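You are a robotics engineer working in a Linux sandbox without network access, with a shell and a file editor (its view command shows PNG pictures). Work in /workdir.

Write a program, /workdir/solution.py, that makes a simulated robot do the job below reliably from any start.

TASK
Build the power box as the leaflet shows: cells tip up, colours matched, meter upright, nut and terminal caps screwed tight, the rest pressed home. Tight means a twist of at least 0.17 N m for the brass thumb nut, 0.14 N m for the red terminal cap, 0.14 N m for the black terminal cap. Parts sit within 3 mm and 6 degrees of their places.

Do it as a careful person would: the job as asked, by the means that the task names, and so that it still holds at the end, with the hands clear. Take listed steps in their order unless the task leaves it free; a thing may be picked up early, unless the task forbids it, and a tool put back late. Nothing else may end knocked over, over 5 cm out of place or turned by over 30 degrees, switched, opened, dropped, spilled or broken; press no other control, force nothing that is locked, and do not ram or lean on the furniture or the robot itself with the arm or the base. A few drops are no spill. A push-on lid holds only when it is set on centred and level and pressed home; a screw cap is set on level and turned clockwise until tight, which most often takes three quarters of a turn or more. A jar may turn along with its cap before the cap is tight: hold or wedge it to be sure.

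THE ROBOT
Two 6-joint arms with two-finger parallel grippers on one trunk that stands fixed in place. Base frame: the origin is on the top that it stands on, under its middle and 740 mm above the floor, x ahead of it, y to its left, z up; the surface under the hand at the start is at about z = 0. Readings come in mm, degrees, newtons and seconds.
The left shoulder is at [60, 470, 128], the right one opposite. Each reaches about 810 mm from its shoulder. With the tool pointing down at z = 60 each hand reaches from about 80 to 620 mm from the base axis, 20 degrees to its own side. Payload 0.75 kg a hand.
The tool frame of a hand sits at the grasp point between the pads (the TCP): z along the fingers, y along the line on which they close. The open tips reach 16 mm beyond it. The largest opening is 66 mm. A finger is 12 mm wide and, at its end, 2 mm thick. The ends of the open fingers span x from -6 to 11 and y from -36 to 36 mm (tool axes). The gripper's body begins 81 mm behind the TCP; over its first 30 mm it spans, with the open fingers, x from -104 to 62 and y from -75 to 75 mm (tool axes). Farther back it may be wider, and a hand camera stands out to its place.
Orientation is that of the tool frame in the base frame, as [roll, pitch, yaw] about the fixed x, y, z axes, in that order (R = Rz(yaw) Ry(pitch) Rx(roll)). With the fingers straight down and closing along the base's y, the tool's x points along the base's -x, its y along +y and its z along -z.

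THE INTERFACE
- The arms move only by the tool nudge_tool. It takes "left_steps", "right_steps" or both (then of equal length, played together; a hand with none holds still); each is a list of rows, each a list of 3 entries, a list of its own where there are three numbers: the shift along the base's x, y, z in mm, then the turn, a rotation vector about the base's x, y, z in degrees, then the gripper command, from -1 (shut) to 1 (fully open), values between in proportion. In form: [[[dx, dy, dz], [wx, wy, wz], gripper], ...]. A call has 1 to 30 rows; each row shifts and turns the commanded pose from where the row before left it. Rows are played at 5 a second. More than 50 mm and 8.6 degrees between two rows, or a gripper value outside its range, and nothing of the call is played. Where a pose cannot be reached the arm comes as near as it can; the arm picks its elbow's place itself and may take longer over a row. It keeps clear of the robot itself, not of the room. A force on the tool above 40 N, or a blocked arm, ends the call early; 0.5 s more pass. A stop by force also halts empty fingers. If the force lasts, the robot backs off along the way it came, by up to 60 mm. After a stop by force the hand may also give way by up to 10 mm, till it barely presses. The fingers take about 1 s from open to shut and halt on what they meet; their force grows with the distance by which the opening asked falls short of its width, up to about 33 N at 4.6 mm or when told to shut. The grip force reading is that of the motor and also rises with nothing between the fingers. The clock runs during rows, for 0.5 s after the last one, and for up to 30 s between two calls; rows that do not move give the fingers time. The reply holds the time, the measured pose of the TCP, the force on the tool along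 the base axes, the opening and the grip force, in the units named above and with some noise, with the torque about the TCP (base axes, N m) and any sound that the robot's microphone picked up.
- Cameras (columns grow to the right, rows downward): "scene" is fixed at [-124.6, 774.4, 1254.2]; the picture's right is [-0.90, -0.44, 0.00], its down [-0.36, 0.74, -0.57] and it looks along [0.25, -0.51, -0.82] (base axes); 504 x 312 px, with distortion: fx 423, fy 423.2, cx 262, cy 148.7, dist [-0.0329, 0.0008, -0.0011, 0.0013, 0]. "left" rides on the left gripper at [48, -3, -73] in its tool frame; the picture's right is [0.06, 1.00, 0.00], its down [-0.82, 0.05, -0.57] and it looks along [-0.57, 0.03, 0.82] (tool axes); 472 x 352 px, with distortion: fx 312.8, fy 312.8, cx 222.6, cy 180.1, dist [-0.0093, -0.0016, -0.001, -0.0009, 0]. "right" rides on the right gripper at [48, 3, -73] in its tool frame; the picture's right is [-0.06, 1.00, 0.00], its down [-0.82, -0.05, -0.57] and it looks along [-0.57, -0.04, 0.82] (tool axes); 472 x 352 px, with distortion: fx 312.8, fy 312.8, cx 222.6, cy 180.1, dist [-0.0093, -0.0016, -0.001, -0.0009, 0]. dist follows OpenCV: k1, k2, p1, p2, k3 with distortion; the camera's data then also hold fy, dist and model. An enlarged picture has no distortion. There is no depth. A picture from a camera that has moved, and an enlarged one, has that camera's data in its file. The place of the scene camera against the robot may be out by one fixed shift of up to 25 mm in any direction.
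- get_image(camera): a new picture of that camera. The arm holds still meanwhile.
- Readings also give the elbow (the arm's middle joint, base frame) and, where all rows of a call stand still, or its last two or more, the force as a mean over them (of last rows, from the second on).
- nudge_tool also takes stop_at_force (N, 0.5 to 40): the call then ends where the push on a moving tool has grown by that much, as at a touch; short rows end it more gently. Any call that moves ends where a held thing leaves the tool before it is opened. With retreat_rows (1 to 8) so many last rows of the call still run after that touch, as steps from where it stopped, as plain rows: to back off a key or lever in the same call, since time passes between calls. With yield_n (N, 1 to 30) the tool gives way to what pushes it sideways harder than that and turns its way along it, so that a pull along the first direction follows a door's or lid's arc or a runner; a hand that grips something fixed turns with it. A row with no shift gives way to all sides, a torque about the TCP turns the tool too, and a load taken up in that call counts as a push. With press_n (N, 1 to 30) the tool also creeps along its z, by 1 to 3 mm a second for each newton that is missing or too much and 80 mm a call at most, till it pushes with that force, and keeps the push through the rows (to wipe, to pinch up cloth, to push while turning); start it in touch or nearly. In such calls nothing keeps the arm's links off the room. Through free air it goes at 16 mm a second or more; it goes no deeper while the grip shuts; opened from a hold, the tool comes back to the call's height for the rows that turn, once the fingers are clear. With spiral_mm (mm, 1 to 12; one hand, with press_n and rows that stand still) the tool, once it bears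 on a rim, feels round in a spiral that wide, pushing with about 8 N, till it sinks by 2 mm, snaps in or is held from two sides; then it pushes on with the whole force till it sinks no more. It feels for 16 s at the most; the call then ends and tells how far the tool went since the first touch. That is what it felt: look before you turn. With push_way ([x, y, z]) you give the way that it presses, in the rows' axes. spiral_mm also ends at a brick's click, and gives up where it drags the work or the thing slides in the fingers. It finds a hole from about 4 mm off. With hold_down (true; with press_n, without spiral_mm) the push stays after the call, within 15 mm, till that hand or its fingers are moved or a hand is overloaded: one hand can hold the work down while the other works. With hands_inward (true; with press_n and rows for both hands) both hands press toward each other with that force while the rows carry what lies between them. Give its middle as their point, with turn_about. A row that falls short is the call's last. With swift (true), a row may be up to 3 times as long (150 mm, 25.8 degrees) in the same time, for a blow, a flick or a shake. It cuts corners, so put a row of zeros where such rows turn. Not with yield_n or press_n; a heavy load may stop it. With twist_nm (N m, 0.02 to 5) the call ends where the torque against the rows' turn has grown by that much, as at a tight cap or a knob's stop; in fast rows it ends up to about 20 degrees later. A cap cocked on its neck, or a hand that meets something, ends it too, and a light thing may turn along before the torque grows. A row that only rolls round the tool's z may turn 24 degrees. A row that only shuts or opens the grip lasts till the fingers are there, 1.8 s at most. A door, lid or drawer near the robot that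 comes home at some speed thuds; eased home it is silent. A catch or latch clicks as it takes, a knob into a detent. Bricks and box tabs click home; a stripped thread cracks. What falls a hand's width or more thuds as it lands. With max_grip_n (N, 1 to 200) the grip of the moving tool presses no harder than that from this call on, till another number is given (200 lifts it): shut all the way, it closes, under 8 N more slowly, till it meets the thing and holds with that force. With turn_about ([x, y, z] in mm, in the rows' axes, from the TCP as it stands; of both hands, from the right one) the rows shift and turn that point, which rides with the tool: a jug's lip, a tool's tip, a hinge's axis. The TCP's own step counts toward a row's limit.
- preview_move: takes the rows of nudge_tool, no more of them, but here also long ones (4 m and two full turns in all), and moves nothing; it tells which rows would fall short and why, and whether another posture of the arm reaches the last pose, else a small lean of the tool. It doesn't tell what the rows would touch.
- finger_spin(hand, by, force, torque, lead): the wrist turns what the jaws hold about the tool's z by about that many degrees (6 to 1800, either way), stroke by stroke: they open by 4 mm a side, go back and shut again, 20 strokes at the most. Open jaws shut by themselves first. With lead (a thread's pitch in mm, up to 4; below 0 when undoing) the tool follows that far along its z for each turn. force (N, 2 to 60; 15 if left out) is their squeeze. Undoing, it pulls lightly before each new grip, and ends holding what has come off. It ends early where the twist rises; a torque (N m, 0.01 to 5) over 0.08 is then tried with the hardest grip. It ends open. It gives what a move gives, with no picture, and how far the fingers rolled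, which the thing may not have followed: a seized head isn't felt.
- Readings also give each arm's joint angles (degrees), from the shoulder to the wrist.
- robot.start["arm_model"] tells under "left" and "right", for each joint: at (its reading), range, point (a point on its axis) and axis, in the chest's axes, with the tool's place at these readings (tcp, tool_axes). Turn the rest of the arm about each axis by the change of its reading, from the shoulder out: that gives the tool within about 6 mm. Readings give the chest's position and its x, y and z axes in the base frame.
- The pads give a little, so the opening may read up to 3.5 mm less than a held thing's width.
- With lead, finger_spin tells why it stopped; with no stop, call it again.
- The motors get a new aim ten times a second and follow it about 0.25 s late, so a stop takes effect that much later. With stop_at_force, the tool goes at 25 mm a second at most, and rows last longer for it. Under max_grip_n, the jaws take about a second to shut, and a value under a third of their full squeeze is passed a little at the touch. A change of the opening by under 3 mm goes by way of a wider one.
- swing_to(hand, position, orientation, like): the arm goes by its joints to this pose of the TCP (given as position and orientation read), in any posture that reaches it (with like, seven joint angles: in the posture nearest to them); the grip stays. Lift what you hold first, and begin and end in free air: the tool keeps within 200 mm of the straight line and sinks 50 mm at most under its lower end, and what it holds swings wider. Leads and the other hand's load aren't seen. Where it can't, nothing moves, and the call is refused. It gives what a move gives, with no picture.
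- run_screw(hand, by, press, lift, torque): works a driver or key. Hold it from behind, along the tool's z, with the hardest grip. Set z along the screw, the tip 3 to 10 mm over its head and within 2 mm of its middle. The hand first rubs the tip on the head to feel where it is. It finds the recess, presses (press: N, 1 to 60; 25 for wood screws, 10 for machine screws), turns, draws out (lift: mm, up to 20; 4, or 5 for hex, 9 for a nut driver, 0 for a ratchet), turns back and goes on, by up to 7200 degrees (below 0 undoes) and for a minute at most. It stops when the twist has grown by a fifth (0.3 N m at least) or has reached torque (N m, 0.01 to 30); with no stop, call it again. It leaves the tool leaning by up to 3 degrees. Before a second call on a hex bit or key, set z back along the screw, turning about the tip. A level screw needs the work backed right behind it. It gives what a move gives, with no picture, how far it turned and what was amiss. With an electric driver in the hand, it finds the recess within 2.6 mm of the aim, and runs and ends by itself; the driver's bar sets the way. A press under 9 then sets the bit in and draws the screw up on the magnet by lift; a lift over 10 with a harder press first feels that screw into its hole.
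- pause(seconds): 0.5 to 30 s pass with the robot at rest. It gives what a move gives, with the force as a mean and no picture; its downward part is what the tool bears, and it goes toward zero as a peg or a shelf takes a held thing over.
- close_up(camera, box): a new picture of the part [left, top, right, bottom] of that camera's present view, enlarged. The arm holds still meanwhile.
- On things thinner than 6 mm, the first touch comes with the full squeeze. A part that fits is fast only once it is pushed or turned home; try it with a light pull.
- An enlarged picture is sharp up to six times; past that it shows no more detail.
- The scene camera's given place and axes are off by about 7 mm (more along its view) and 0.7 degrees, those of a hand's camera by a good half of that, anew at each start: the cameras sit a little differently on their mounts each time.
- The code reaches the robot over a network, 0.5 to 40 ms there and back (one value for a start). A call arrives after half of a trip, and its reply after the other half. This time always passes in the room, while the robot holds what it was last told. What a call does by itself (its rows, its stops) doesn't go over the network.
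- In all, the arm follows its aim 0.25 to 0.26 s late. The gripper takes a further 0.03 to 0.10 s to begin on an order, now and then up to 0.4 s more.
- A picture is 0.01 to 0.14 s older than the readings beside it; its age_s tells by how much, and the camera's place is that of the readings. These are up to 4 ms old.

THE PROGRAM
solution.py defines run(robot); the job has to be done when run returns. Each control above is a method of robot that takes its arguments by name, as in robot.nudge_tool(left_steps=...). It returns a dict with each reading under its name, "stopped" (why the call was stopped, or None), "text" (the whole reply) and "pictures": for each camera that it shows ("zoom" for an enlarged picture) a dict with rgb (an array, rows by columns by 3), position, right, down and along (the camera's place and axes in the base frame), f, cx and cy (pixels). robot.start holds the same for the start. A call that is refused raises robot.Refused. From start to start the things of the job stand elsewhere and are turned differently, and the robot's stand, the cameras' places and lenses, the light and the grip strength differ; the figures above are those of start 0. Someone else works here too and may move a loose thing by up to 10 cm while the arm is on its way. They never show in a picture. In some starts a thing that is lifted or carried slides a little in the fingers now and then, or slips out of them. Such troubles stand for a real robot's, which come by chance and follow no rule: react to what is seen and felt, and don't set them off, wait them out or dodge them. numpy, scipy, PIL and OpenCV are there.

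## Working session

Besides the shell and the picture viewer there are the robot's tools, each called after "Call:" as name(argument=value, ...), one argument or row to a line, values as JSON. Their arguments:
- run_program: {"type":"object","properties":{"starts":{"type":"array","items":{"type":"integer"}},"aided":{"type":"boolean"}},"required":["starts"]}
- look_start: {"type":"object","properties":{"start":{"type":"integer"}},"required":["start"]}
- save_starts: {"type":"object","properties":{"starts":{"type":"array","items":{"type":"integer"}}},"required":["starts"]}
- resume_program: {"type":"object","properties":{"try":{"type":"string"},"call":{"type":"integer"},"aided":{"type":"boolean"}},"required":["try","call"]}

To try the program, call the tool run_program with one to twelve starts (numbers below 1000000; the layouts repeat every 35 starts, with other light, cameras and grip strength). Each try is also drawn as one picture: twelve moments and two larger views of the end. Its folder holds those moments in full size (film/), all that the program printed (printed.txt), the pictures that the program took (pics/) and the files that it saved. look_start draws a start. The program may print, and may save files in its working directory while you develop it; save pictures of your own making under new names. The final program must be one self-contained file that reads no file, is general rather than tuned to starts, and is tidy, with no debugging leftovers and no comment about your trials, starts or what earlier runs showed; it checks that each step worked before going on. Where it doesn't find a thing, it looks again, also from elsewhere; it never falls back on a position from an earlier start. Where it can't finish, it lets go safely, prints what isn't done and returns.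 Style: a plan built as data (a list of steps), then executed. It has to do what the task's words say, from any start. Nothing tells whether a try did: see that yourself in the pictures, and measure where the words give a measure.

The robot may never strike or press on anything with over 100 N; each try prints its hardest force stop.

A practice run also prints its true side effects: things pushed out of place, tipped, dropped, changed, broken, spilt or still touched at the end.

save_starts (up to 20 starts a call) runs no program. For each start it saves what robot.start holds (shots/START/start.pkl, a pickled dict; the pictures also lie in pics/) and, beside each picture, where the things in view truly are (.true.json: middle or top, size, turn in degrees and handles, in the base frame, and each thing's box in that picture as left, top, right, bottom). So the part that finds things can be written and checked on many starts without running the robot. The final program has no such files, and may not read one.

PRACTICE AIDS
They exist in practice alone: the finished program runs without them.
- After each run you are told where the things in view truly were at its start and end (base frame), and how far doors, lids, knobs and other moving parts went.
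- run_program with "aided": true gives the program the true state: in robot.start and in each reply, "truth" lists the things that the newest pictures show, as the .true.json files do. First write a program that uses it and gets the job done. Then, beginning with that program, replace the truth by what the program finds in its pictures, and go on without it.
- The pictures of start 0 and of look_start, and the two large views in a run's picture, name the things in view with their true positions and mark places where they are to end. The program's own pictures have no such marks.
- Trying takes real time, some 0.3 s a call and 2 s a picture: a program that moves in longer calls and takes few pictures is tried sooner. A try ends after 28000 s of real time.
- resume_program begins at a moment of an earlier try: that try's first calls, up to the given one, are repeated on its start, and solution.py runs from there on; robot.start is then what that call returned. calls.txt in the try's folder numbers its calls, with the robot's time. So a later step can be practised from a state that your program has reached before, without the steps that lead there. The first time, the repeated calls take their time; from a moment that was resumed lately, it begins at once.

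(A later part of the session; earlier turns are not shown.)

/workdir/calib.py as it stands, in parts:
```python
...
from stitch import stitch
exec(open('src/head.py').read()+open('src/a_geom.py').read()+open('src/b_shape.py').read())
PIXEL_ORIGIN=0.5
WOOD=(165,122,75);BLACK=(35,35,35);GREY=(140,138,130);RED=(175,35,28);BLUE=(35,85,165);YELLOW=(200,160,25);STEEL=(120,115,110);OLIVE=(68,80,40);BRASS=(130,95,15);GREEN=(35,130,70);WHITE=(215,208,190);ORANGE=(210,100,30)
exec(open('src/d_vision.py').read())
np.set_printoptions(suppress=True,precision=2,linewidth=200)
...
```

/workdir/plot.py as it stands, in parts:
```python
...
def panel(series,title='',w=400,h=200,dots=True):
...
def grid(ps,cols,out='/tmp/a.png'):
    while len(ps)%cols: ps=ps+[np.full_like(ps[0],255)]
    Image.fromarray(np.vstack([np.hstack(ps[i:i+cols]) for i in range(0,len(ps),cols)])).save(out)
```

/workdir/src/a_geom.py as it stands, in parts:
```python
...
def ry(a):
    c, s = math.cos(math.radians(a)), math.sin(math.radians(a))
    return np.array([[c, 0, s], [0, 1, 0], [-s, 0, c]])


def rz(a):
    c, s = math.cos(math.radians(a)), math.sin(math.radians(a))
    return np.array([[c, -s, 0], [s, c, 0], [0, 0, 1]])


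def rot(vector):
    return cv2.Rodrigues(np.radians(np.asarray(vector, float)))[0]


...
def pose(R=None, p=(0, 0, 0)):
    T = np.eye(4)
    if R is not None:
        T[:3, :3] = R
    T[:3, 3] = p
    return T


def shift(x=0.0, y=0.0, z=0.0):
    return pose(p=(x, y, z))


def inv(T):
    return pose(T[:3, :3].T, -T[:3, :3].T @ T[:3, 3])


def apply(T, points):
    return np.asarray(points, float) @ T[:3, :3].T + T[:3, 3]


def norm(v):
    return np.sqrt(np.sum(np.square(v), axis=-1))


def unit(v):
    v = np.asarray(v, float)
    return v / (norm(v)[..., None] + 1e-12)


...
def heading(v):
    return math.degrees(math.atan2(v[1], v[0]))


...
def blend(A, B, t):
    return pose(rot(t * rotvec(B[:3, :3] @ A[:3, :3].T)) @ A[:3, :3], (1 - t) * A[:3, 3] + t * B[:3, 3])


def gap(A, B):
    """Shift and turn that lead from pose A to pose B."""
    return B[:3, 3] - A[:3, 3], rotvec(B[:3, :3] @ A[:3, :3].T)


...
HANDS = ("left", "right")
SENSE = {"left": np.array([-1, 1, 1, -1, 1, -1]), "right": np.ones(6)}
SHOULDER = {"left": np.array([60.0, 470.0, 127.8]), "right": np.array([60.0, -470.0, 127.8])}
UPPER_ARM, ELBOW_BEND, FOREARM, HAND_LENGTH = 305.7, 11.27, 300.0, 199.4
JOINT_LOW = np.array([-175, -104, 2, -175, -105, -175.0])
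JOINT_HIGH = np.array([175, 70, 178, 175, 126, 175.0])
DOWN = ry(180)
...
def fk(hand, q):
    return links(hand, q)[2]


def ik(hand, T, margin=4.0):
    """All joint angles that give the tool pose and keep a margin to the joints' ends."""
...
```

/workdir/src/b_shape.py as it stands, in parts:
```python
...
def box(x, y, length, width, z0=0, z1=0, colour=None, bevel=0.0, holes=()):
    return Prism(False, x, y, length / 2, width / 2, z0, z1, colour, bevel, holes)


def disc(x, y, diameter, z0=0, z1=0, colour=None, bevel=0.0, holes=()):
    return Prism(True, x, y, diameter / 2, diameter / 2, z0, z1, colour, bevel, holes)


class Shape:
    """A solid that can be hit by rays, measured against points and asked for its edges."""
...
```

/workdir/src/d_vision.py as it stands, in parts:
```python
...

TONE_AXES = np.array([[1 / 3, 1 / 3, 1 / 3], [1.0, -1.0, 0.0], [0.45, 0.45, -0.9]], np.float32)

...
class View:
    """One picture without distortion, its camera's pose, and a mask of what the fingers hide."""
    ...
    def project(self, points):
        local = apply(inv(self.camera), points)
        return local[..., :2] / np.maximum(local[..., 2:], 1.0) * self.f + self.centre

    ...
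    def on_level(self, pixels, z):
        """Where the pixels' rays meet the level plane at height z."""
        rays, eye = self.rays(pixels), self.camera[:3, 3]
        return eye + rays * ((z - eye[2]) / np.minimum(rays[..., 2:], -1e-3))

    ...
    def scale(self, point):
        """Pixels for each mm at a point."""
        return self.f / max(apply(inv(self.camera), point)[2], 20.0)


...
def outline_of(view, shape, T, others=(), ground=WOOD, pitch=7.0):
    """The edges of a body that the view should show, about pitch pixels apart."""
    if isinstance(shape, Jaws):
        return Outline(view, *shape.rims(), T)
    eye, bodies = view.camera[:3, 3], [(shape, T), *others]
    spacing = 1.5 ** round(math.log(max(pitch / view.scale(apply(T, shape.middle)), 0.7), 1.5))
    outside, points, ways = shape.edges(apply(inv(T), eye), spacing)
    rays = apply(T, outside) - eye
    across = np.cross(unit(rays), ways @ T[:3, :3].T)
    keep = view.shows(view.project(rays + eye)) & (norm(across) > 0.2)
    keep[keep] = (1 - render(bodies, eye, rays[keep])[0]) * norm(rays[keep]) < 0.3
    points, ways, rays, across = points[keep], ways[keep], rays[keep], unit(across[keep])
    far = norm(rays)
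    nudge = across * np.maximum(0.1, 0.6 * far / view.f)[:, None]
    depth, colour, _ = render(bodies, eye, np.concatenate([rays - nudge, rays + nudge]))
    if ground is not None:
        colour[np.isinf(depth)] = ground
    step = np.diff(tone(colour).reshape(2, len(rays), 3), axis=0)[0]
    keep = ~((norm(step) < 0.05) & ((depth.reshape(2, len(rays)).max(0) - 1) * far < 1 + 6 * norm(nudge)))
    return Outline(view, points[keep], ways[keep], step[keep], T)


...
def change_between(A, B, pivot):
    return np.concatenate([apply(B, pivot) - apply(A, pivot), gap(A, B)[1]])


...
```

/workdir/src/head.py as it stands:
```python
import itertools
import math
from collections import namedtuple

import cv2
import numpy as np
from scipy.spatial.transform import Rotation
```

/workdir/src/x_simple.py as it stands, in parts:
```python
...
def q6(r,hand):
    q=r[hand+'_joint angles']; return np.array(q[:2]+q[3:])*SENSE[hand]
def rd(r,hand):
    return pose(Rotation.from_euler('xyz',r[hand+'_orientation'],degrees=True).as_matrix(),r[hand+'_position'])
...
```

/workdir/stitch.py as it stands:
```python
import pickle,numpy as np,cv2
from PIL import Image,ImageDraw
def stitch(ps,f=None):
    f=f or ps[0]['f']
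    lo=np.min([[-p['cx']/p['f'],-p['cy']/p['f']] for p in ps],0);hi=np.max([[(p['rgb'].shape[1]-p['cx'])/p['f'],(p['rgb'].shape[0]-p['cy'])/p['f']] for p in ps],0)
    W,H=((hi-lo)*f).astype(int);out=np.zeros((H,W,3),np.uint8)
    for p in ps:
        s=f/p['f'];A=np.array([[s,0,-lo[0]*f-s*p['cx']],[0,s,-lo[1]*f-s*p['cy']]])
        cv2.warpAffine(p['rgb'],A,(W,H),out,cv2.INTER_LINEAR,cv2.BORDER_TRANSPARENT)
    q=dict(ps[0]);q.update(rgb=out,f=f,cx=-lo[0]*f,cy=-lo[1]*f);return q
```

View /tmp/a.png

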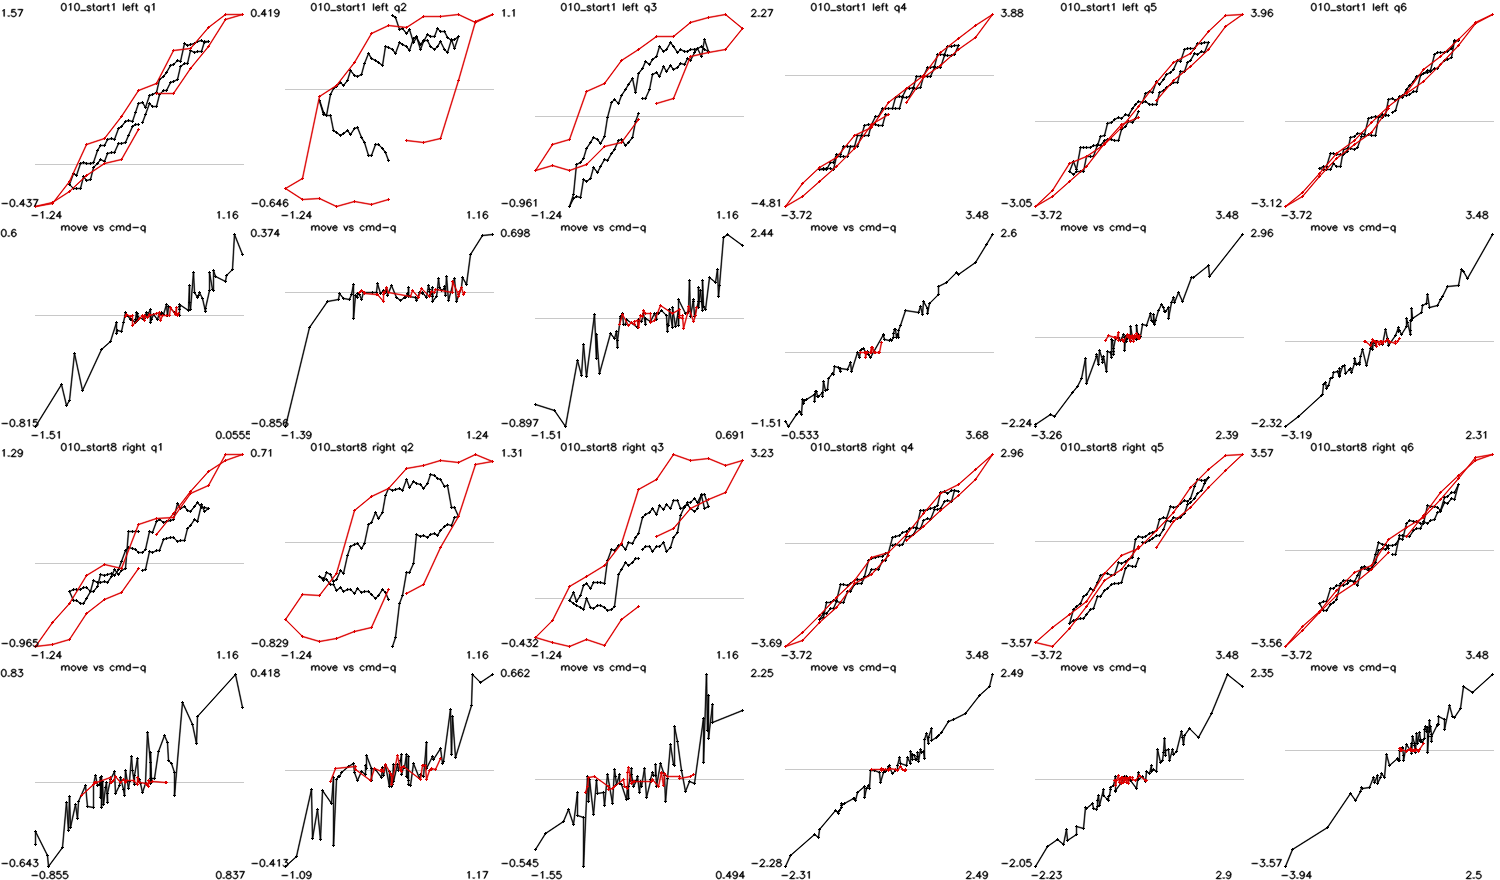

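```bash
cd /workdir && cat > /tmp/f.py <<'E'
exec(open('calib.py').read());from plot import *
def jac(h,q):
    T=fk(h,q);return np.array([np.concatenate(gap(T,fk(h,q+e*1e-3)))*1e3 for e in np.eye(6)]).T
ps=[]
for run,h in (('010_start1','left'),):
    L=pickle.load(open(f'runs/{run}/log.pkl','rb'))
    qc=np.array([l[1][h] for l in L]);tag=np.array([l[0] for l in L])
    q=np.array([min(ik(h,rd(l[2],h),0),key=lambda x:np.abs(x-q6(l[2],h)).max()) for l in L]);qr=np.array([q6(l[2],h) for l in L])
    J=jac(h,qc[0]);J[:3]*=180/np.pi/1000
    tau=np.array([l[2][h+'_force']+l[2][h+'_torque'] for l in L])@J
    for j in range(3):
        ps.append(panel([qc[:,j]-qc[0,j],qr[:,j]-qc[0,j]],f'q{j+1} cmd(black) read(red)',750,200))
        e=qc[:,j]-qr[:,j];k=np.polyfit(np.diff(e),np.diff(tau[:,j]),1)[0]
        ps.append(panel([e,tau[:,j]/k,tau[:,j]/k-e],f'e(black) tau/k(red) diff(green) k={k:.2f} Nm/deg',750,200))
    E=np.array([gap(fk(h,l[1][h]),rd(l[2],h))[0] for l in L])
    ps.append(panel(list(E.T),'read-cmd xyz',750,200))
    ps.append(panel(list(np.array([l[2][h+'_force'] for l in L]).T),'force',750,200))
grid(ps,2)
E
./py /tmp/f.py
```

```text
(no output)
```

View /tmp/a.png

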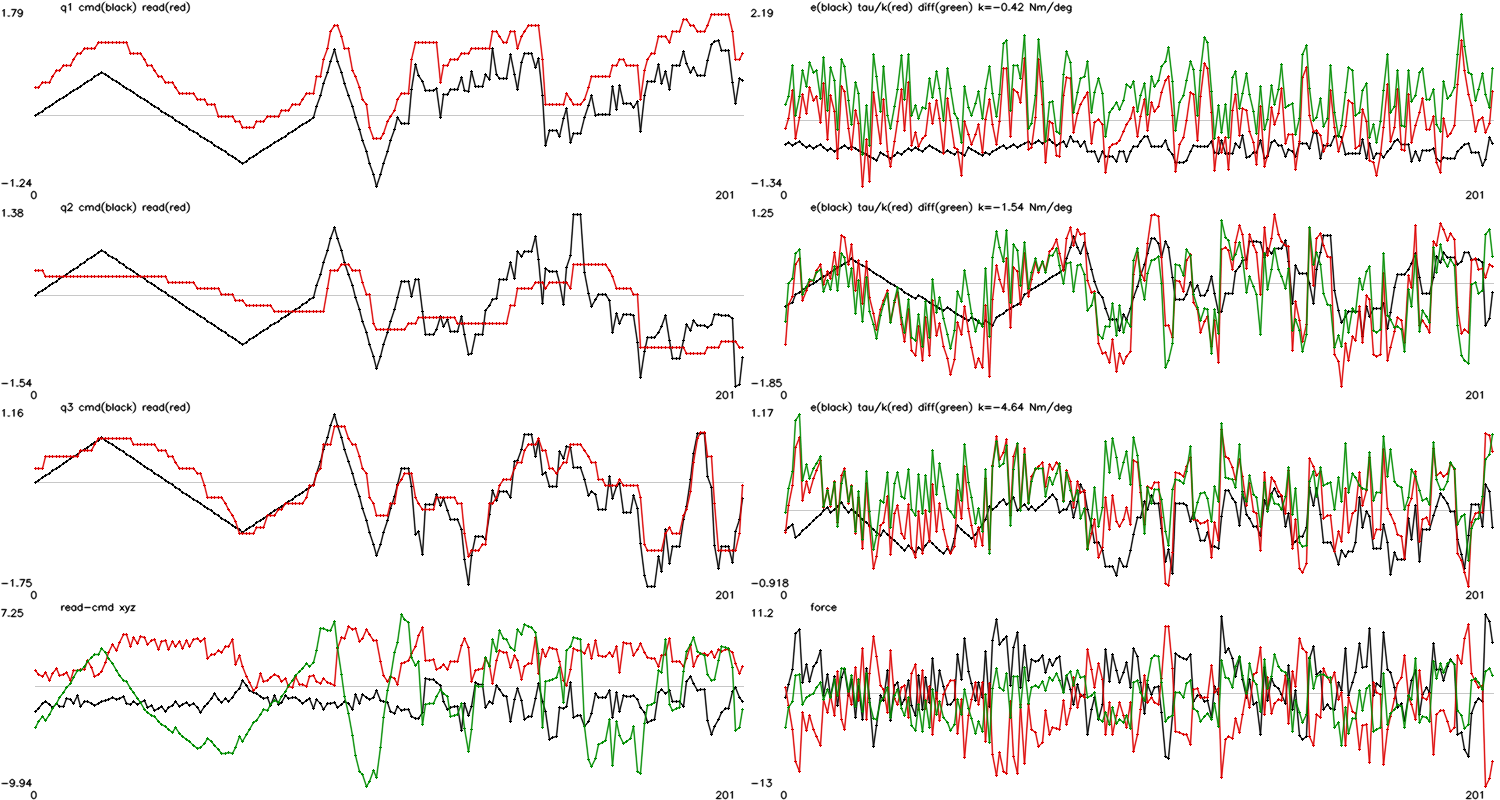

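```bash
cd /workdir && cat > /tmp/f.py <<'E'
exec(open('calib.py').read());from plot import *
for run in ('010_start1','010_start8'):
  for h in HANDS:
    L=pickle.load(open(f'runs/{run}/log.pkl','rb'))
    qc=np.array([l[1][h] for l in L]);tag=np.array([l[0] for l in L])
    q=np.array([min(ik(h,rd(l[2],h),0),key=lambda x:np.abs(x-q6(l[2],h)).max()) for l in L]);q=(q+np.array([q6(l[2],h) for l in L]))/2
    out=[]
    for j in range(6):
        d=np.diff(q[:,j]);e=(qc-q)[1:,j];r=(tag[1:]!='tri');up=r&(d>.17);dn=r&(d<-.17);st=np.abs(d)<.1
        out.append('c%+.2f k%.2f sd%.2f s%.2f'%((e[up].mean()+e[dn].mean())/2,(e[up].mean()-e[dn].mean())/2,(e[up].std()+e[dn].std())/2,np.ptp(np.percentile(e[st],[2,98]))/2))
    print(run,h[0],' | '.join(out))
for s in (0,8,10,15,17,29):
  for h in HANDS:
    b,L=pickle.load(open(f'runs/009_start{s}/log.pkl','rb'));L=[l for l in L if l[1]==h]
    n=lambda T,l:min(ik(h,T,0),key=lambda x:np.abs(x-q6(l[2],h)).max())
    q=np.array([n(rd(l[2],h),l) for l in L]);qc=np.array([n(l[4],l) for l in L]);tag=np.array([l[0] for l in L])
    out=[]
    for j in range(6):
        d=np.diff(q[:,j]);e=(qc-q)[1:,j];r=(tag[1:]=='base');up=r&(d>3);dn=r&(d<-3)
        out.append('c%+.2f k%.2f sd%.2f'%((e[up].mean()+e[dn].mean())/2,(e[up].mean()-e[dn].mean())/2,(e[up].std()+e[dn].std())/2))
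    print(s,h[0],' | '.join(out))
E
./py /tmp/f.py
```

```text
010_start1 l c-0.57 k0.12 sd0.09 s0.25 | c+0.09 k0.61 sd0.09 s0.76 | c-0.26 k0.28 sd0.14 s0.46 | c+1.14 k0.17 sd0.11 s0.30 | c-0.66 k0.20 sd0.19 s0.50 | c-0.62 k0.16 sd0.16 s0.42
010_start1 r c-0.19 k0.10 sd0.10 s0.27 | c+0.12 k0.55 sd0.10 s0.58 | c-0.26 k0.32 sd0.07 s0.49 | c+0.15 k0.19 sd0.11 s0.44 | c-0.08 k0.21 sd0.12 s0.41 | c-0.18 k0.21 sd0.17 s0.42
010_start8 l c-0.19 k0.12 sd0.09 s0.27 | c-0.25 k0.71 sd0.16 s0.82 | c-0.40 k0.19 sd0.18 s0.62 | c+0.41 k0.17 sd0.13 s0.40 | c-0.01 k0.22 sd0.20 s0.56 | c-0.31 k0.14 sd0.19 s0.42
010_start8 r c-0.17 k0.06 sd0.13 s0.36 | c+0.01 k0.50 sd0.12 s0.62 | c-0.55 k0.30 sd0.16 s0.50 | c+0.17 k0.19 sd0.13 s0.38 | c+0.14 k0.25 sd0.16 s0.46 | c-0.15 k0.09 sd0.19 s0.45
0 l c-0.27 k0.16 sd0.32 | c-0.96 k0.61 sd0.52 | c+1.10 k0.44 sd0.95 | c+0.62 k0.60 sd0.90 | c-1.45 k0.57 sd1.07 | c-0.68 k-0.05 sd0.97
0 r c+0.22 k0.04 sd0.41 | c-0.73 k0.37 sd0.63 | c+0.99 k-0.10 sd1.45 | c-0.34 k0.51 sd0.68 | c-1.39 k-0.04 sd1.24 | c+0.05 k-0.10 sd0.81
8 l c-0.26 k0.14 sd0.35 | c-0.46 k0.59 sd0.40 | c+0.47 k0.43 sd0.68 | c+0.33 k0.72 sd0.83 | c-0.81 k0.40 sd0.75 | c-0.31 k-0.33 sd0.86
8 r c+0.04 k0.03 sd0.24 | c-0.88 k0.58 sd0.52 | c+0.34 k0.32 sd0.78 | c-0.18 k0.69 sd0.83 | c-0.56 k0.36 sd0.78 | c+0.09 k-0.44 sd0.64
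10 l c-0.18 k-0.02 sd0.27 | c-0.48 k0.41 sd0.35 | c-0.09 k0.23 sd0.51 | c+0.56 k0.21 sd0.50 | c-0.35 k0.22 sd0.65 | c-0.16 k-0.05 sd0.57
10 r c+0.18 k0.06 sd0.25 | c-0.56 k0.56 sd0.40 | c+0.09 k0.24 sd0.51 | c-0.35 k0.36 sd0.52 | c-0.33 k0.21 sd0.57 | c-0.04 k0.01 sd0.42
15 l c-0.43 k0.17 sd0.33 | c-0.81 k0.48 sd0.77 | c+1.30 k0.35 sd1.18 | c+0.84 k0.31 sd0.53 | c-1.35 k0.42 sd1.00 | c-0.28 k-0.14 sd0.86
15 r c+0.13 k0.16 sd0.34 | c-0.69 k0.48 sd0.60 | c+0.60 k0.30 sd0.90 | c-0.22 k0.68 sd0.78 | c-0.84 k0.19 sd1.10 | c+0.08 k-0.32 sd0.87
17 l c-0.23 k0.02 sd0.29 | c-0.60 k0.63 sd0.83 | c+0.79 k0.40 sd1.49 | c+0.26 k0.06 sd0.77 | c-1.15 k0.53 sd1.22 | c-0.09 k-0.25 sd0.67
17 r c+0.13 k0.08 sd0.33 | c-0.61 k0.59 sd0.55 | c+0.15 k0.38 sd0.83 | c-0.14 k0.73 sd0.99 | c-0.66 k0.16 sd0.84 | c-0.05 k-0.39 sd0.96
29 l c-0.33 k0.03 sd0.26 | c-0.67 k0.53 sd0.47 | c+0.28 k0.36 sd0.71 | c+0.42 k0.52 sd0.64 | c-0.46 k0.13 sd0.62 | c-0.21 k-0.03 sd0.56
29 r c+0.35 k0.16 sd0.30 | c-0.78 k0.44 sd0.39 | c+0.43 k0.18 sd0.44 | c-0.23 k0.42 sd0.49 | c-0.55 k0.12 sd0.46 | c+0.02 k0.04 sd0.54
```

```bash
cd /workdir && cp src/a_geom.py src/old_geom.py && sed -i "s#src/a_geom.py#src/old_geom.py#" calib.py
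./py - <<'E'
s=open('src/a_geom.py').read()
a=s.index('JOINT_LOW');b=s.index('DOWN = ')
s=s[:a]+'''JOINT_LOW = np.array([-135, -45, 32, -150, 14, -168.0])
JOINT_HIGH = np.array([135, 64, 166, 150, 121, 168.0])
'''+s[b:]
s=s[:s.index('def ik(')]+'''def ik(hand, T):
    """Joint angles for one tool pose or an array of them; out of reach, the elbow comes out straight."""
    w = T[..., :3, 3] - HAND_LENGTH * T[..., :3, 2] - SHOULDER[hand]
    reach = norm(w)
    inner = np.arccos(np.clip((UPPER_ARM ** 2 + reach ** 2 - FOREARM ** 2) / (2 * UPPER_ARM * reach), -1, 1))
    bend = np.arccos(np.clip((reach ** 2 - UPPER_ARM ** 2 - FOREARM ** 2) / (2 * UPPER_ARM * FOREARM), -1, 1))
    waist, upper = np.arctan2(w[..., 1], w[..., 0]), np.arccos(w[..., 2] / reach) - inner
    c, s, cf, sf = (f(a)[..., None] for a in (waist, upper + bend) for f in (np.cos, np.sin))
    out, y = c * T[..., 0, :3] + s * T[..., 1, :3], c * T[..., 1, :3] - s * T[..., 0, :3]
    x, z = cf * out - sf * T[..., 2, :3], sf * out + cf * T[..., 2, :3]
    wrist = np.arctan2(y[..., 2], x[..., 2]), np.arccos(np.clip(z[..., 2], -1, 1)), np.arctan2(z[..., 1], -z[..., 0])
    return np.degrees(np.stack([waist, upper, bend, *wrist], -1)) + [0, -ELBOW_BEND, ELBOW_BEND, 0, 0, 0]


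def leeway(q):
    """Degrees that are left to the nearest end of a joint's working range."""
    return np.minimum(q - JOINT_LOW, JOINT_HIGH - q).min(-1)


'''
s=s.replace('''def shift(x=0.0''','''def nudge(change):
    """The pose given by a shift and a rotation vector."""
    return pose(rot(change[3:]), change[:3])


def shift(x=0.0''')
open('src/a_geom.py','w').write(s)
s=open('src/d_vision.py').read()
s=s.replace('nudge = across','aside = across').replace('rays - nudge, rays + nudge','rays - aside, rays + aside').replace('norm(nudge)','norm(aside)')
open('src/d_vision.py','w').write(s)
import pickle
b,L=pickle.load(open('runs/009_start0/log.pkl','rb'))
print([(l[2][l[1]+'_opening'],l[2][l[1]+'_grasp_force']) for l in L if l[0]=='finger'])
b,L=pickle.load(open('runs/009_start8/log.pkl','rb'))
print([(l[2][l[1]+'_opening'],l[2][l[1]+'_grasp_force']) for l in L if l[0]=='finger'])
d=pickle.load(open('base.pkl','rb'));print({k:round(v,2) for k,v in (d['par'] if isinstance(d,dict) else d[0]).items()})
st=pickle.load(open('shots/3/start.pkl','rb'));print(st.keys(),st['chest position'] if 'chest position' in st else '');print(st['arm_model']['left'])
import numpy as np
print(np.array([pickle.load(open(f'shots/{i}/start.pkl','rb'))['left_position']+pickle.load(open(f'shots/{i}/start.pkl','rb'))['right_position'] for i in range(40)]).min(0))
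E
```

```text
[(66.0, 0.1), (33.0, 0.0), (0.0, 25.5), (66.0, 0.0), (66.0, 0.1), (33.0, 0.1), (0.0, 25.9), (66.0, 0.0)]
[(66.0, 0.1), (33.0, 0.0), (0.0, 26.1), (66.0, 0.0), (66.0, 0.0), (33.0, 0.0), (0.0, 25.7), (65.6, 0.1)]
{'dl': np.float64(192.22), 'dw': np.float64(102.09), 'h1': np.float64(12.71), 'h2': np.float64(20.81), 'cx': np.float64(-50.86), 'cp': np.float64(25.97), 'cy': np.float64(26.95), 'co': np.float64(25.49), 'ci': np.float64(19.22), 'ch': np.float64(37.88), 'rd': np.float64(6.01), 'rh': np.float64(97.49), 'fx': np.float64(27.06), 'fp': np.float64(20.92), 'fy': np.float64(-26.98), 'fa': np.float64(12.18), 'fb': np.float64(33.01), 'fia': np.float64(3.99), 'fib': np.float64(25.08), 'fh': np.float64(32.49), 'qx': np.float64(27.5), 'qp': np.float64(16.45), 'qy': np.float64(25.85), 'qa': np.float64(25.06), 'qi': np.float64(17.05), 'qh': np.float64(32.32), 'gx': np.float64(79.92), 'gy': np.float64(-0.01), 'ga': np.float64(13.11), 'gb': np.float64(58.96), 'gia': np.float64(4.97), 'gib': np.float64(50.12), 'gh': np.float64(32.25), 'bv': np.float64(2.42), 'sb': 0, 'L': 210, 'W': 122, 'rp': np.float64(29.96)}
dict_keys(['stopped', 'text', 't', 'left_position', 'left_orientation', 'left_force', 'left_torque', 'left_opening', 'left_grasp_force', 'left_joint angles', 'left_elbow', 'right_position', 'right_orientation', 'right_force', 'right_torque', 'right_opening', 'right_grasp_force', 'right_joint angles', 'right_elbow', 'chest position', 'chest axes', 'pictures', 'arm_model']) [-0.0, 0.0, 127.9]
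{'at': [52.48, 18.76, 0.0, 66.88, 0.09, 95.29, 52.14], 'range': [[-175.0, 175.0], [-104.0, 70.0], [0.0, 0.0], [2.0, 178.0], [-175.0, 175.0], [-105.0, 126.0], [-175.0, 175.0]], 'point': [[60.0, 470.0, -48.0], [60.0, 470.0, 0.0], [60.0, 470.0, 0.0], [153.1, 348.8, 264.9], [274.5, 190.6, 280.1], [335.3, 111.5, 287.7], [334.1, 112.7, 183.0]], 'axis': [[0.0, 0.0, -1.0], [0.7932, 0.609, 0.0], [0.0, 0.0, 0.0], [0.7932, 0.609, 0.0], [-0.6073, 0.7909, -0.076], [0.7932, 0.6089, -0.0015], [0.0111, -0.012, 0.9999]], 'slides': [False, False, False, False, False, False, False], 'tcp': [333.1, 113.9, 88.0], 'tool_axes': [[-0.9999, 0.0052, 0.0104], [0.0053, 0.9999, 0.0119], [-0.0103, 0.012, -0.9999]]}
[ 274.9   -0.9  203.3  264.9 -471.1  209.9]
```

```bash
cd /workdir && cat > src/c_parts.py <<'E'
# ---------------------------------------------------------------- the kit (origin of each part: middle of its underside)

WOOD, CARD, WHITE, GREY, BLACK = (165, 122, 75), (175, 165, 125), (215, 208, 190), (140, 138, 130), (35, 35, 35)
RED, BLUE, YELLOW, GREEN = (175, 35, 28), (35, 85, 165), (200, 160, 25), (35, 130, 70)
ORANGE, BROWN, BRASS, OLIVE, SMOKE = (210, 100, 30), (120, 60, 25), (130, 95, 15), (68, 80, 40), (105, 95, 70)

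CELL_PLACES = [(x, y) for x in (-51, -77, -25) for y in (27, -27)]
FUSE_PLACES = {"red": (6, RED), "blue": (27, BLUE), "yellow": (48, YELLOW)}

BASE = Shape(
    box(0, 0, 210, 122, 0, 12, BLACK, 1.5), box(0, 0, 192, 102, 12, 20, GREY, 1.5),
    *[disc(x, y, 25.3, 20, 37.5, BLACK, 0, [disc(x, y, 19.2)]) for x, y in CELL_PLACES],
    *[disc(x, 0, 6, 20, top, None, 1) for x, top in ((-81, 97), (-51, 106), (-21, 97))],
    *[box(x, -27, 12, 33, 20, 32, colour, 0, [box(x, -27, 4, 25)]) for x, colour in FUSE_PLACES.values()],
    *[box(x, 26, 25, 25, 20, 32, BLACK, 0, [box(x, 26, 17, 17)]) for x in (11, 44)],
    box(80, 0, 13, 59, 20, 32, BLACK, 0, [box(80, 0, 5, 51)]))
HOOD = Shape(
    box(0, 0, 200, 110, 0, 100, SMOKE, 0, [box(0, 0, 194, 104)]),
    box(0, 0, 200, 110, 100, 104, OLIVE, 0, [disc(74, y, 29.3) for y in (-28, 28)]),
    disc(36, 0, 6, 104, 116, None, 0.8), disc(-70, -30, 22, 104, 107, RED, 0.3), disc(-70, 30, 22, 104, 107, BLACK, 0.3),
    *[disc(-70, y, 6, 107, 119, BRASS, 1) for y in (-30, 30)],
    box(0, 0, 12, 80, 123, 136, BLACK, 2), *[box(0, y, 10, 10, 104, 123, BLACK, 1) for y in (-35, 35)])
CELL = Shape(disc(0, 0, 18, 0, 54, GREEN), disc(0, 0, 18, 54, 63, WHITE), disc(0, 0, 18, 63, 64, GREEN, 0.8),
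             disc(0, 0, 8.6, 64, 65, None))
PLATE = Shape(box(0, 0, 80, 60, 0, 8, ORANGE, 0.3, [disc(x, 0, 7.4) for x in (-30, 0, 30)]),
              *[box(0, y, 68.5, 8.2, 8, 8.1, BROWN) for y in (-22, 22)])
NUT = Shape(disc(0, 0, 25, 5, 15, BRASS, 0, [disc(0, 0, 7.2)]), disc(0, 0, 14, 0, 5, BRASS, 0, [disc(0, 0, 7.2)]))
RELAY = Shape(box(0, 0, 25, 25, 11, 36, BLACK, 2), box(0, 0, 16, 16, 0, 11, BLACK, 0.5),
              box(0, 0, 16.8, 16.8, 36, 36.1, WHITE, 0, [box(0, 0, 14.2, 14.2)]))
CHARGER = Shape(box(0, 0, 16, 66, 12, 55, GREY, 1), box(0, 0, 4, 50, 0, 12, (25, 75, 35), 0.3))
KNOB = Shape(disc(0, 0, 22, 0, 18, ORANGE, 1.5))


def fuse_shape(colour):
    return Shape(box(0, 0, 9, 29, 12, 33, colour, 1), box(0, 0, 3, 24, 0, 12, None))


def gauge_shape(colour):
    return Shape(disc(0, 0, 36, 15, 26, colour, 1), disc(0, 0, 28, 0, 15, BLACK, 0.5))


def cap_shape(colour):
    return Shape(disc(0, 0, 24.5, 0, 17, colour, 1.5))


E
cat > src/c_jaws.py <<'E'
# ---------------------------------------------------------------- the gripper, in its tool frame

WIDEST, TIP = 66.0, 16.0


class Jaws:
    """The two fingers at some opening, as their own camera sees them."""

    middle, radius = np.zeros(3), 50.0

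    def __init__(self, opening):
        pad = opening / 2 - 0.1
        self.front, self.back, self.outer = np.array([[10.9, pad, 15.5], [0.9, pad, 15.5], [10.9, pad + 1.6, 15.5]])
        self.outer_way, self.back_way = np.array([0.189, 0.472, -1]), np.array([-0.363, 0.101, -1])

    def rims(self):
        """Points on the fingers' outline, its direction there and the step of tone across it."""
        points, ways = [], []
        for a, b, count in ((self.outer + 30 * self.outer_way, self.outer, 30), (self.outer, self.front, 2),
                            (self.front, self.back, 14), (self.back, self.back + 45 * self.back_way, 30)):
            line, way = np.linspace(a, b, count + 2)[1:-1], np.tile(unit(b - a), (count, 1))
            points += [line, line * [1, -1, 1]]
            ways += [way, way * [-1, 1, -1]]
        points = np.concatenate(points)
        return points, np.concatenate(ways), np.tile([1.0, 0.2, 0.3], (len(points), 1))

    def hulls(self):
        """The corners of each finger."""
        corners = np.array([(x, y, 15.5 - depth) for depth in (0, 62)
                            for x, y in itertools.product(*zip((self.outer + depth * self.outer_way)[:2],
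                                                               (self.back + depth * self.back_way)[:2]))])
        return corners, corners * [1, -1, 1]


def gripper_distance(points, opening):
    """Roughly how far points of the tool frame are from the gripper; below 0 inside."""
    x, y, back = points[..., 0], np.abs(points[..., 1]), TIP - points[..., 2]
    out = y - opening / 2
    finger = np.maximum.reduce([-back, back - 90, x - 11 - 0.19 * back, np.minimum(-6 - x, 1 - 0.37 * back - x) * 0.95,
                                np.abs(x) - 25, -out, (out - 2.5 - 0.48 * back) * 0.9, out - 29])
    rail = np.maximum.reduce([84 - back, back - 130, np.abs(x) - 22, y - 78])
    bracket = np.maximum.reduce([95 - back, back - 165, -106 - x, x - 40, y - 40])
    camera = np.maximum.reduce([86 - back, back - 125, -x, x - 64, y - 25])
    return np.minimum.reduce([finger, rail, bracket, camera])


GRIPPER_CORNERS = np.array([(x, y * side, z) for side in (-1, 1) for x, y, z in
                            ((-106, 27, -80), (-106, 27, -150), (64, 25, -70), (64, 25, -110), (22, 78, -68), (-22, 78, -68),
                             (45, 45, -200), (-45, 45, -200))], float)


E
cat > src/e_arm.py <<'E'
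# ---------------------------------------------------------------- one arm with its gripper and camera

ROW_SHIFT, ROW_TURN = 46.0, 8.2
LAG = np.array([0.1, 0.58, 0.28, 0.18, 0.22, 0.15])      # a moving joint stops this short of its aim
STICK = np.array([0.3, 0.72, 0.52, 0.4, 0.5, 0.43])      # a joint at rest needs its aim this far away
SCATTER = np.array([0.1, 0.12, 0.14, 0.12, 0.15, 0.17])  # and lands this far from where it should


class Failed(Exception):
    """A step did not work this time."""


class Arm:
    """Poses are true ones: errors holds what corrects the joint readings, the tool and the camera's mount."""

    def __init__(self, robot, hand):
        self.robot, self.hand, self.side = robot, hand, 1 if hand == "left" else -1
        self.errors, self.grip = np.zeros(18), WIDEST
        self.held = self.hold = None
        self.note(robot.start)
        self.aim = self.q.copy()
        self.lens = View(robot.start["pictures"][hand])
        self.given_mount = inv(fk(hand, self.q)) @ self.lens.read

    def note(self, reply):
        reading = {key[len(self.hand) + 1:]: value for key, value in reply.items() if key.startswith(self.hand + "_")}
        self.reply, self.opening, self.force = reply, reading["opening"], np.array(reading["force"])
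        self.q = np.delete(reading["joint angles"], 2) * SENSE[self.hand]
        self.refine(pose(Rotation.from_euler("xyz", reading["orientation"], degrees=True).as_matrix(), reading["position"]))

    def refine(self, read_tool):
        q = ik(self.hand, read_tool)
        if np.abs(q - self.q).max() < 6:
            self.q = q

    def tool_at(self, q, errors=None):
        errors = self.errors if errors is None else errors
        return fk(self.hand, q + errors[:6]) @ nudge(errors[6:12])

    def mount(self, errors=None):
        return nudge((self.errors if errors is None else errors)[12:]) @ self.given_mount

    def joints_for(self, T):
        return ik(self.hand, T @ inv(nudge(self.errors[6:12]))) - self.errors[:6]

    @property
    def tool(self):
        return self.tool_at(self.q)

    def call(self, control, **arguments):
        self.note(getattr(self.robot, control)(**arguments))
        if self.reply["stopped"]:
            self.aim = self.q.copy()
        TRACE(self, control, arguments)  #DBG

    def send(self, aims=(), rest=0, **limits):
        """Plays joint aims as rows and tells whether they all ran."""
        rows, command = [], float(np.clip(self.grip / WIDEST * 2 - 1, -1, 1))
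        for aim in aims:
            step, turn = gap(fk(self.hand, self.aim), fk(self.hand, aim))
            count = int(max(norm(step) / 49.5, norm(turn) / 8.5)) + 1
            rows += [[(step / count).tolist(), (turn / count).tolist(), command]] * count
            self.aim = np.array(aim)
        rows += [[[0, 0, 0], [0, 0, 0], command]] * rest
        for first in range(0, len(rows), 30):
            self.call("nudge_tool", **{self.hand + "_steps": rows[first:first + 30]}, **limits)
            if self.reply["stopped"]:
                return False
        return True

    def anchor(self, before):
        """After a move in free air, the joints' friction tells where their aims must lie."""
        went = self.q - before
        self.aim = np.where(np.abs(went) > 0.2, self.q + LAG * np.sign(went), np.clip(self.aim, self.q - STICK, self.q + STICK))

    def follow(self, stations, pace=1.0, rest=0):
        """Goes through joint positions in free air, easing off and in."""
        dense = np.concatenate([np.linspace(a, b, int(np.abs(b - a).max()) + 2)[1:]
                                for a, b in zip([self.q, *stations], stations)])
        dense = np.vstack([self.q, dense])
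        tools = [fk(self.hand, q) for q in dense]
        rows = np.cumsum([0] + [max(norm(step) / ROW_SHIFT, norm(turn) / ROW_TURN, 1e-6) / pace
                                for step, turn in map(gap, tools, tools[1:])])
        count = int(rows[-1] + 1.99) if rows[-1] > 0.15 else 1
        speeds = np.minimum.reduce([np.ones(count), 0.6 + np.arange(count), 0.35 + 0.6 * np.arange(count)[::-1]])
        marks = np.cumsum(speeds) / speeds.sum() * rows[-1]
        aims = np.column_stack([np.interp(marks, rows, column) for column in dense.T])
        before = aims[-3].copy() if count > 2 else self.q
        aims[-1] += LAG * np.clip((aims[-1] - before) / 0.2, -1, 1)
        if not self.send(aims, rest):
            raise Failed(f"the {self.hand} arm was stopped: {self.reply['stopped']}")
        self.anchor(before)

    def line(self, T, start=None):
        """Joint positions along the straight way to a tool pose."""
        start = self.tool if start is None else start
        count = int(norm(T[:3, 3] - start[:3, 3]) / 15) + 1
        return [self.joints_for(blend(start, T, (i + 1) / count)) for i in range(count)]

    def miss(self, q, T, point):
        """Shift and turn from the tool at q to the pose T, for a point of the tool; and their slopes by joint."""
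        here = self.tool_at(q)
        slopes = [change_between(here, self.tool_at(q + 0.01 * way), point) * 100 for way in np.eye(6)]
        return change_between(here, T, point), np.column_stack(slopes)

    def settle(self, T, across=0.8, up=1.5, turn=1.2, point=(0, 0, 0), sinking=False, tries=6):
        """Servos onto a pose, each time with the joints that promise most. Sinking leaves height to the shoulder."""
        allowed = np.array([across, across, up, turn, turn, turn])
        joints = (0, 2, 3, 4, 5) if sinking else range(6)
        for _ in range(tries):
            miss, slopes = self.miss(self.q, T, point)
            if sinking:
                along = slopes[:, 1] / slopes[2, 1]
                miss, slopes = miss - along * miss[2], slopes - np.outer(along * [1, 1, 0, 1, 1, 1], slopes[2])
            LOG("   settle", miss)  #DBG
            miss, slopes = miss / allowed, slopes / allowed[:, None]
            if norm(miss[:2]) < 1 and np.abs(miss).max() < 1:
                return True
            choices = []
            for some in (list(c) for count in range(1, 7) for c in itertools.combinations(joints, count)):
                step = np.zeros(6)
                step[some] = np.linalg.lstsq(slopes[:, some], miss, rcond=None)[0]
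                step = np.sign(step) * np.clip(np.abs(step), STICK - LAG, 6)
                choices.append((norm(miss - slopes @ step) ** 2 + np.sum((slopes * SCATTER)[:, some] ** 2), step))
            step, before = min(choices, key=lambda choice: choice[0])[1], self.q
            ahead = np.maximum(np.abs(step) + LAG, (self.aim - before) * np.sign(step) + 0.1)
            if not self.send([before + np.sign(step) * ahead]):
                return False
            self.anchor(before)
        return False

    def open(self, width):
        self.grip = width
        self.send(rest=1)

    def look(self, point=None, span=None):
        """A picture of the whole view, or of span mm around a point."""
        size = self.lens.size
        half, centre = size / 2, size / 2
        if point is not None:
            self.lens.camera = self.tool @ self.mount()
            half = half * np.clip(span * self.lens.scale(point) / size[1], 1 / 6, 1)
            centre = np.clip(self.lens.project(point), half, size - half)
        frame = np.round(np.concatenate([centre - half, centre + half])).astype(int).tolist()
        view = View(self.robot.close_up(camera=self.hand, box=frame)["pictures"]["zoom"])
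        self.refine(view.read @ inv(self.given_mount))
        view.q, view.opening = self.q, self.opening
        KEEP(self, view)  #DBG
        return self.adopt(view)

    def adopt(self, view):
        """Gives one of this arm's pictures its true camera pose and its finger mask."""
        view.camera, view.hidden = self.mount(), np.zeros_like(view.hidden)
        for hull in Jaws(view.opening).hulls():
            outline = cv2.convexHull(np.round(view.project(hull)).astype(np.int32))
            cv2.fillConvexPoly(view.hidden, outline, 1)
            cv2.polylines(view.hidden, [outline], True, 1, int(5 + view.f / 150))
        view.camera = self.tool_at(view.q) @ self.mount()
        return view

    def gaze(self, point, distance, azimuth, slant, roll=0.0):
        """Joint angles at which the camera looks at a point, slant degrees from straight down."""
        R = rz(azimuth) @ ry(35 - slant) @ DOWN
        way = R @ self.given_mount[:3, 2]
        R = rot(way * roll) @ R
        return self.joints_for(pose(R, point - way * distance - R @ self.given_mount[:3, 3]))


E
cat > src/x_debug.py <<'E'
import time,pickle,re
np.set_printoptions(suppress=True,precision=2,linewidth=200)
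DBG=dict(calls=0,t=0,views=0,quiet=False)
def LOG(*a):
    if DBG['quiet']: return
    with open('log.txt','a') as f: print('%4d %6.1f'%(DBG['calls'],DBG['t']),*[round(float(x),2) if isinstance(x,float) else x for x in a],file=f)
def TRACE(arm,control,arguments):
    DBG['calls']+=1;DBG['t']=arm.reply['t']
    extra=[l for l in arm.reply['text'].split('\n') if l.strip() and not re.match(r'(t|left_[a-z_ ]+|right_[a-z_ ]+|chest \w+):',l)]
    a={k:(len(v) if k.endswith('steps') else v) for k,v in arguments.items()}
    LOG('      >',control[:6],a,arm.tool[:3,3],'F',arm.force,'M',arm.reply[arm.hand+'_torque'],'w',arm.opening,arm.reply[arm.hand+'_grasp_force'],'STOP '+arm.reply['stopped'] if arm.reply['stopped'] else '',' / '.join(extra)[:400])
def KEEP(arm,view):
    DBG['calls']+=1;view.number=DBG['views'];DBG['views']+=1
    with open('views.pkl','ab') as f:
        pickle.dump(dict(png=cv2.imencode('.png',view.rgb)[1],f=view.f,cx=view.centre[0]+PIXEL_ORIGIN,cy=view.centre[1]+PIXEL_ORIGIN,right=view.read[:3,0],down=view.read[:3,1],along=view.read[:3,2],position=view.read[:3,3],q=view.q,opening=view.opening,hand=arm.hand,errors=arm.errors.copy(),given=arm.given_mount,call=DBG['calls'],tag=DBG.get('tag')),f)
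def PS(T):
    return '[%.1f %.1f %.1f | %.1f %.1f %.1f]'%(*T[:3,3],*Rotation.from_matrix(T[:3,:3]).as_euler('xyz',degrees=True))
import warnings;warnings.filterwarnings('ignore','Gimbal')
E
sed -i 's/^TONE_AXES = /PIXEL_ORIGIN = 0.5\nTONE_AXES = /' src/d_vision.py
cat > /tmp/e.py <<'E'
def run(robot):
    A=[Arm(robot,h) for h in HANDS]
    base=[t for t in robot.start['truth'] if t['name']=='power box base'][0]
    pickle.dump(robot.start,open('start.pkl','wb'))
    c=np.array(base['centre']);c[2]=20
    park=lambda a:a.follow([np.array([0,0,75,0,100,0.])])
    for a in A: park(a)
    for a in A:
        s=a.side
        for k,(x,y) in enumerate([(450,450*s),(450,170*s),(210,190*s)]):
            q=a.gaze(np.array([x,y,0.]),470,180+(25*s if k==0 else 0),0)
            LOG(q,leeway(q))
            a.follow([q],rest=2)
            DBG['tag']='survey';v=a.look()
            for u,w in itertools.product((.25,.75),(.25,.75)):
                p=v.on_level(v.size*[u,w],0);DBG['tag']='tile';a.look(p,.53*352/v.scale(p))
        C=[]
        az0=heading(c-SHOULDER[a.hand])
        for d,az,sl,ro in itertools.product((330,420,520),range(-75,76,25),(10,25,40,55),range(-135,136,45)):
            q=a.gaze(c,d,az0+az,sl,ro)
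            if leeway(q)<3 or q[1]<-15: continue
            T=a.tool_at(q);P=apply(T,np.r_[GRIPPER_CORNERS,[[0,0,16]]])
            if T[2,2]>-.5 or (P[:,2]<np.where(P[:,0]>430,290,190)).any() or np.hypot(P[:,0],P[:,1]).min()<130: continue
            C.append(q)
        C=np.array(C);W=np.array([2,2,1,1,1,.6]);S=[a.q]
        for i in range(5): S.append(C[np.argmax(np.min([norm((C-q)*W) for q in S],0))])
        S=sorted(S[1:],key=lambda q:abs(q[5]-a.q[5]))
        for k,q in enumerate(S):
            a.grip=30 if k in (1,3) else 66
            a.follow([q],rest=2)
            if k in(1,3): DBG['tag']='finger';a.look();a.open(66)
            DBG['tag']='base';a.look(c+[0,0,10],240)
        park(a)
E
cat src/head.py src/x_debug.py src/a_geom.py src/b_shape.py src/c_parts.py src/c_jaws.py src/d_vision.py src/e_arm.py /tmp/e.py > solution.py
cat > fake.py <<'E'
# kinematic stand-in for the robot: checks that a program runs and that its rows are legal
import pickle,numpy as np,sys
class Fake:
    class Refused(Exception): pass
    def __init__(s,G,n=1):
        import json
        s.G=G;s.start=pickle.load(open(f'/workdir/shots/{n}/start.pkl','rb'));s.start['truth']=json.load(open(f'/workdir/shots/{n}/pics/000_scene.true.json'))['things']
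        s.r=dict(s.start);s.T={h:G['pose'](G['Rotation'].from_euler('xyz',s.r[h+'_orientation'],degrees=True).as_matrix(),s.r[h+'_position']) for h in G['HANDS']}
        s.M={h:G['inv'](s.T[h])@G['View'](s.start['pictures'][h]).read for h in s.T}
    def nudge_tool(s,**kw):
        G=s.G;s.r=dict(s.r)
        for h in s.T:
            for d,w,g in kw.get(h+'_steps',[]):
                assert G['norm'](d)<=50 and G['norm'](w)<=8.6
                s.T[h]=G['pose'](G['rot'](w)@s.T[h][:3,:3],s.T[h][:3,3]+d);s.r['t']+=.2;s.r[h+'_opening']=33*(g+1)
            s.r[h+'_position']=list(s.T[h][:3,3]);s.r[h+'_orientation']=list(G['Rotation'].from_matrix(s.T[h][:3,:3]).as_euler('xyz',degrees=True))
            s.r[h+'_joint angles']=list(np.insert(G['ik'](h,s.T[h])*G['SENSE'][h],2,0))
        s.r['t']+=.5;s.r['text']='';return s.r
    def close_up(s,camera,box):
        C=s.T[camera]@s.M[camera];p=dict(s.start['pictures'][camera]);p.update(right=C[:3,0],down=C[:3,1],along=C[:3,2],position=C[:3,3])
        return dict(pictures=dict(zoom=p))
if __name__=='__main__':
    import os;G={};exec(open('solution.py').read(),G);os.makedirs('/tmp/fake',exist_ok=True);os.chdir('/tmp/fake');os.system('rm -f /tmp/fake/*')
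    G['run'](Fake(G,int(sys.argv[1])))
E
time ./py fake.py 7; cut -c1-120 /tmp/fake/log.txt
```

```text
   1    3.1       > nudge_ {'left_steps': 13} [425.25 470.62 308.88] F [ 1.6 -1.8  1.7] M [0.08, 0.08, 0.03] w 66.0 0.0 
   2    4.6       > nudge_ {'right_steps': 5} [ 428.53 -470.68  304.32] F [-0.6  0.2 -0.5] M [0.03, 0.02, 0.01] w 66.0 0
   2    4.6 [-11.13  -9.34  77.32  19.92  82.97 146.58] 21.42
   3    9.7       > nudge_ {'left_steps': 23} [446.29 462.32 383.39] F [ 1.6 -1.8  1.7] M [0.08, 0.08, 0.03] w 66.0 0.0 
   8    9.7 [-45.93  15.3   45.89  24.36  92.59 140.94] 13.89
   9   12.2       > nudge_ {'left_steps': 10} [455.62 180.96 376.55] F [ 1.6 -1.8  1.7] M [0.08, 0.08, 0.03] w 66.0 0.0 
  14   12.2 [-81.91 -12.84  80.83  35.72 103.42 109.32] 17.58
  15   14.5       > nudge_ {'left_steps': 9} [210.59 207.95 387.4 ] F [ 1.6 -1.8  1.7] M [0.08, 0.08, 0.03] w 66.0 0.0  
  21   17.4       > nudge_ {'left_steps': 12} [ 358.95 -108.44  235.04] F [ 1.6 -1.8  1.7] M [0.08, 0.08, 0.03] w 66.0 0
  23   19.7       > nudge_ {'left_steps': 9} [499.46  76.04 362.44] F [ 1.6 -1.8  1.7] M [0.08, 0.08, 0.03] w 30.0 0.0  
  25   20.4       > nudge_ {'left_steps': 1} [499.46  76.04 362.44] F [ 1.6 -1.8  1.7] M [0.08, 0.08, 0.03] w 66.0 0.0  
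  27   25.9       > nudge_ {'left_steps': 25} [228.64 115.92 261.06] F [ 1.6 -1.8  1.7] M [0.08, 0.08, 0.03] w 66.0 0.0 
  29   27.8       > nudge_ {'left_steps': 7} [300.35  -7.74 266.92] F [ 1.6 -1.8  1.7] M [0.08, 0.08, 0.03] w 30.0 0.0  
  31   28.5       > nudge_ {'left_steps': 1} [300.35  -7.74 266.92] F [ 1.6 -1.8  1.7] M [0.08, 0.08, 0.03] w 66.0 0.0  
  33   32.6       > nudge_ {'left_steps': 18} [ 321.93 -134.59  249.62] F [ 1.6 -1.8  1.7] M [0.08, 0.08, 0.03] w 66.0 0
  35   36.5       > nudge_ {'left_steps': 17} [425.05 469.1  303.67] F [ 1.6 -1.8  1.7] M [0.08, 0.08, 0.03] w 66.0 0.0 
  35   36.5 [  10.8    -9.08   76.93  -19.76   82.99 -146.92] 21.08
  36   41.6       > nudge_ {'right_steps': 23} [ 444.43 -463.72  388.47] F [-0.6  0.2 -0.5] M [0.03, 0.02, 0.01] w 66.0 
  41   41.6 [  45.66   15.64   45.24  -24.25   92.77 -141.27] 13.24
  42   44.1       > nudge_ {'right_steps': 10} [ 457.16 -181.72  373.53] F [-0.6  0.2 -0.5] M [0.03, 0.02, 0.01] w 66.0 
  47   44.1 [  81.49  -12.87   80.74  -35.65  103.29 -109.71] 17.71
  48   46.4       > nudge_ {'right_steps': 9} [ 212.47 -208.62  388.01] F [-0.6  0.2 -0.5] M [0.03, 0.02, 0.01] w 66.0 0
  54   49.3       > nudge_ {'right_steps': 12} [ 459.19 -323.11  315.52] F [-0.6  0.2 -0.5] M [0.03, 0.02, 0.01] w 66.0 
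  56   51.8       > nudge_ {'right_steps': 10} [ 386.48 -546.24  270.78] F [-0.6  0.2 -0.5] M [0.03, 0.02, 0.01] w 30.0 
  58   52.5       > nudge_ {'right_steps': 1} [ 386.48 -546.24  270.78] F [-0.6  0.2 -0.5] M [0.03, 0.02, 0.01] w 66.0 0
  60   58.0       > nudge_ {'right_steps': 25} [302.46 -94.19 314.77] F [-0.6  0.2 -0.5] M [0.03, 0.02, 0.01] w 66.0 0.1
  62   62.5       > nudge_ {'right_steps': 20} [ 509.1  -451.22  357.97] F [-0.6  0.2 -0.5] M [0.03, 0.02, 0.01] w 30.0 
  64   63.2       > nudge_ {'right_steps': 1} [ 509.1  -451.22  357.97] F [-0.6  0.2 -0.5] M [0.03, 0.02, 0.01] w 66.0 0
  66   66.7       > nudge_ {'right_steps': 15} [ 234.87 -137.91  411.32] F [-0.6  0.2 -0.5] M [0.03, 0.02, 0.01] w 66.0 
  68   70.2       > nudge_ {'right_steps': 15} [ 429.37 -467.83  301.85] F [-0.6  0.2 -0.5] M [0.03, 0.02, 0.01] w 66.0 
real	0m0.877s
user	0m0.783s
sys	0m0.064s
```

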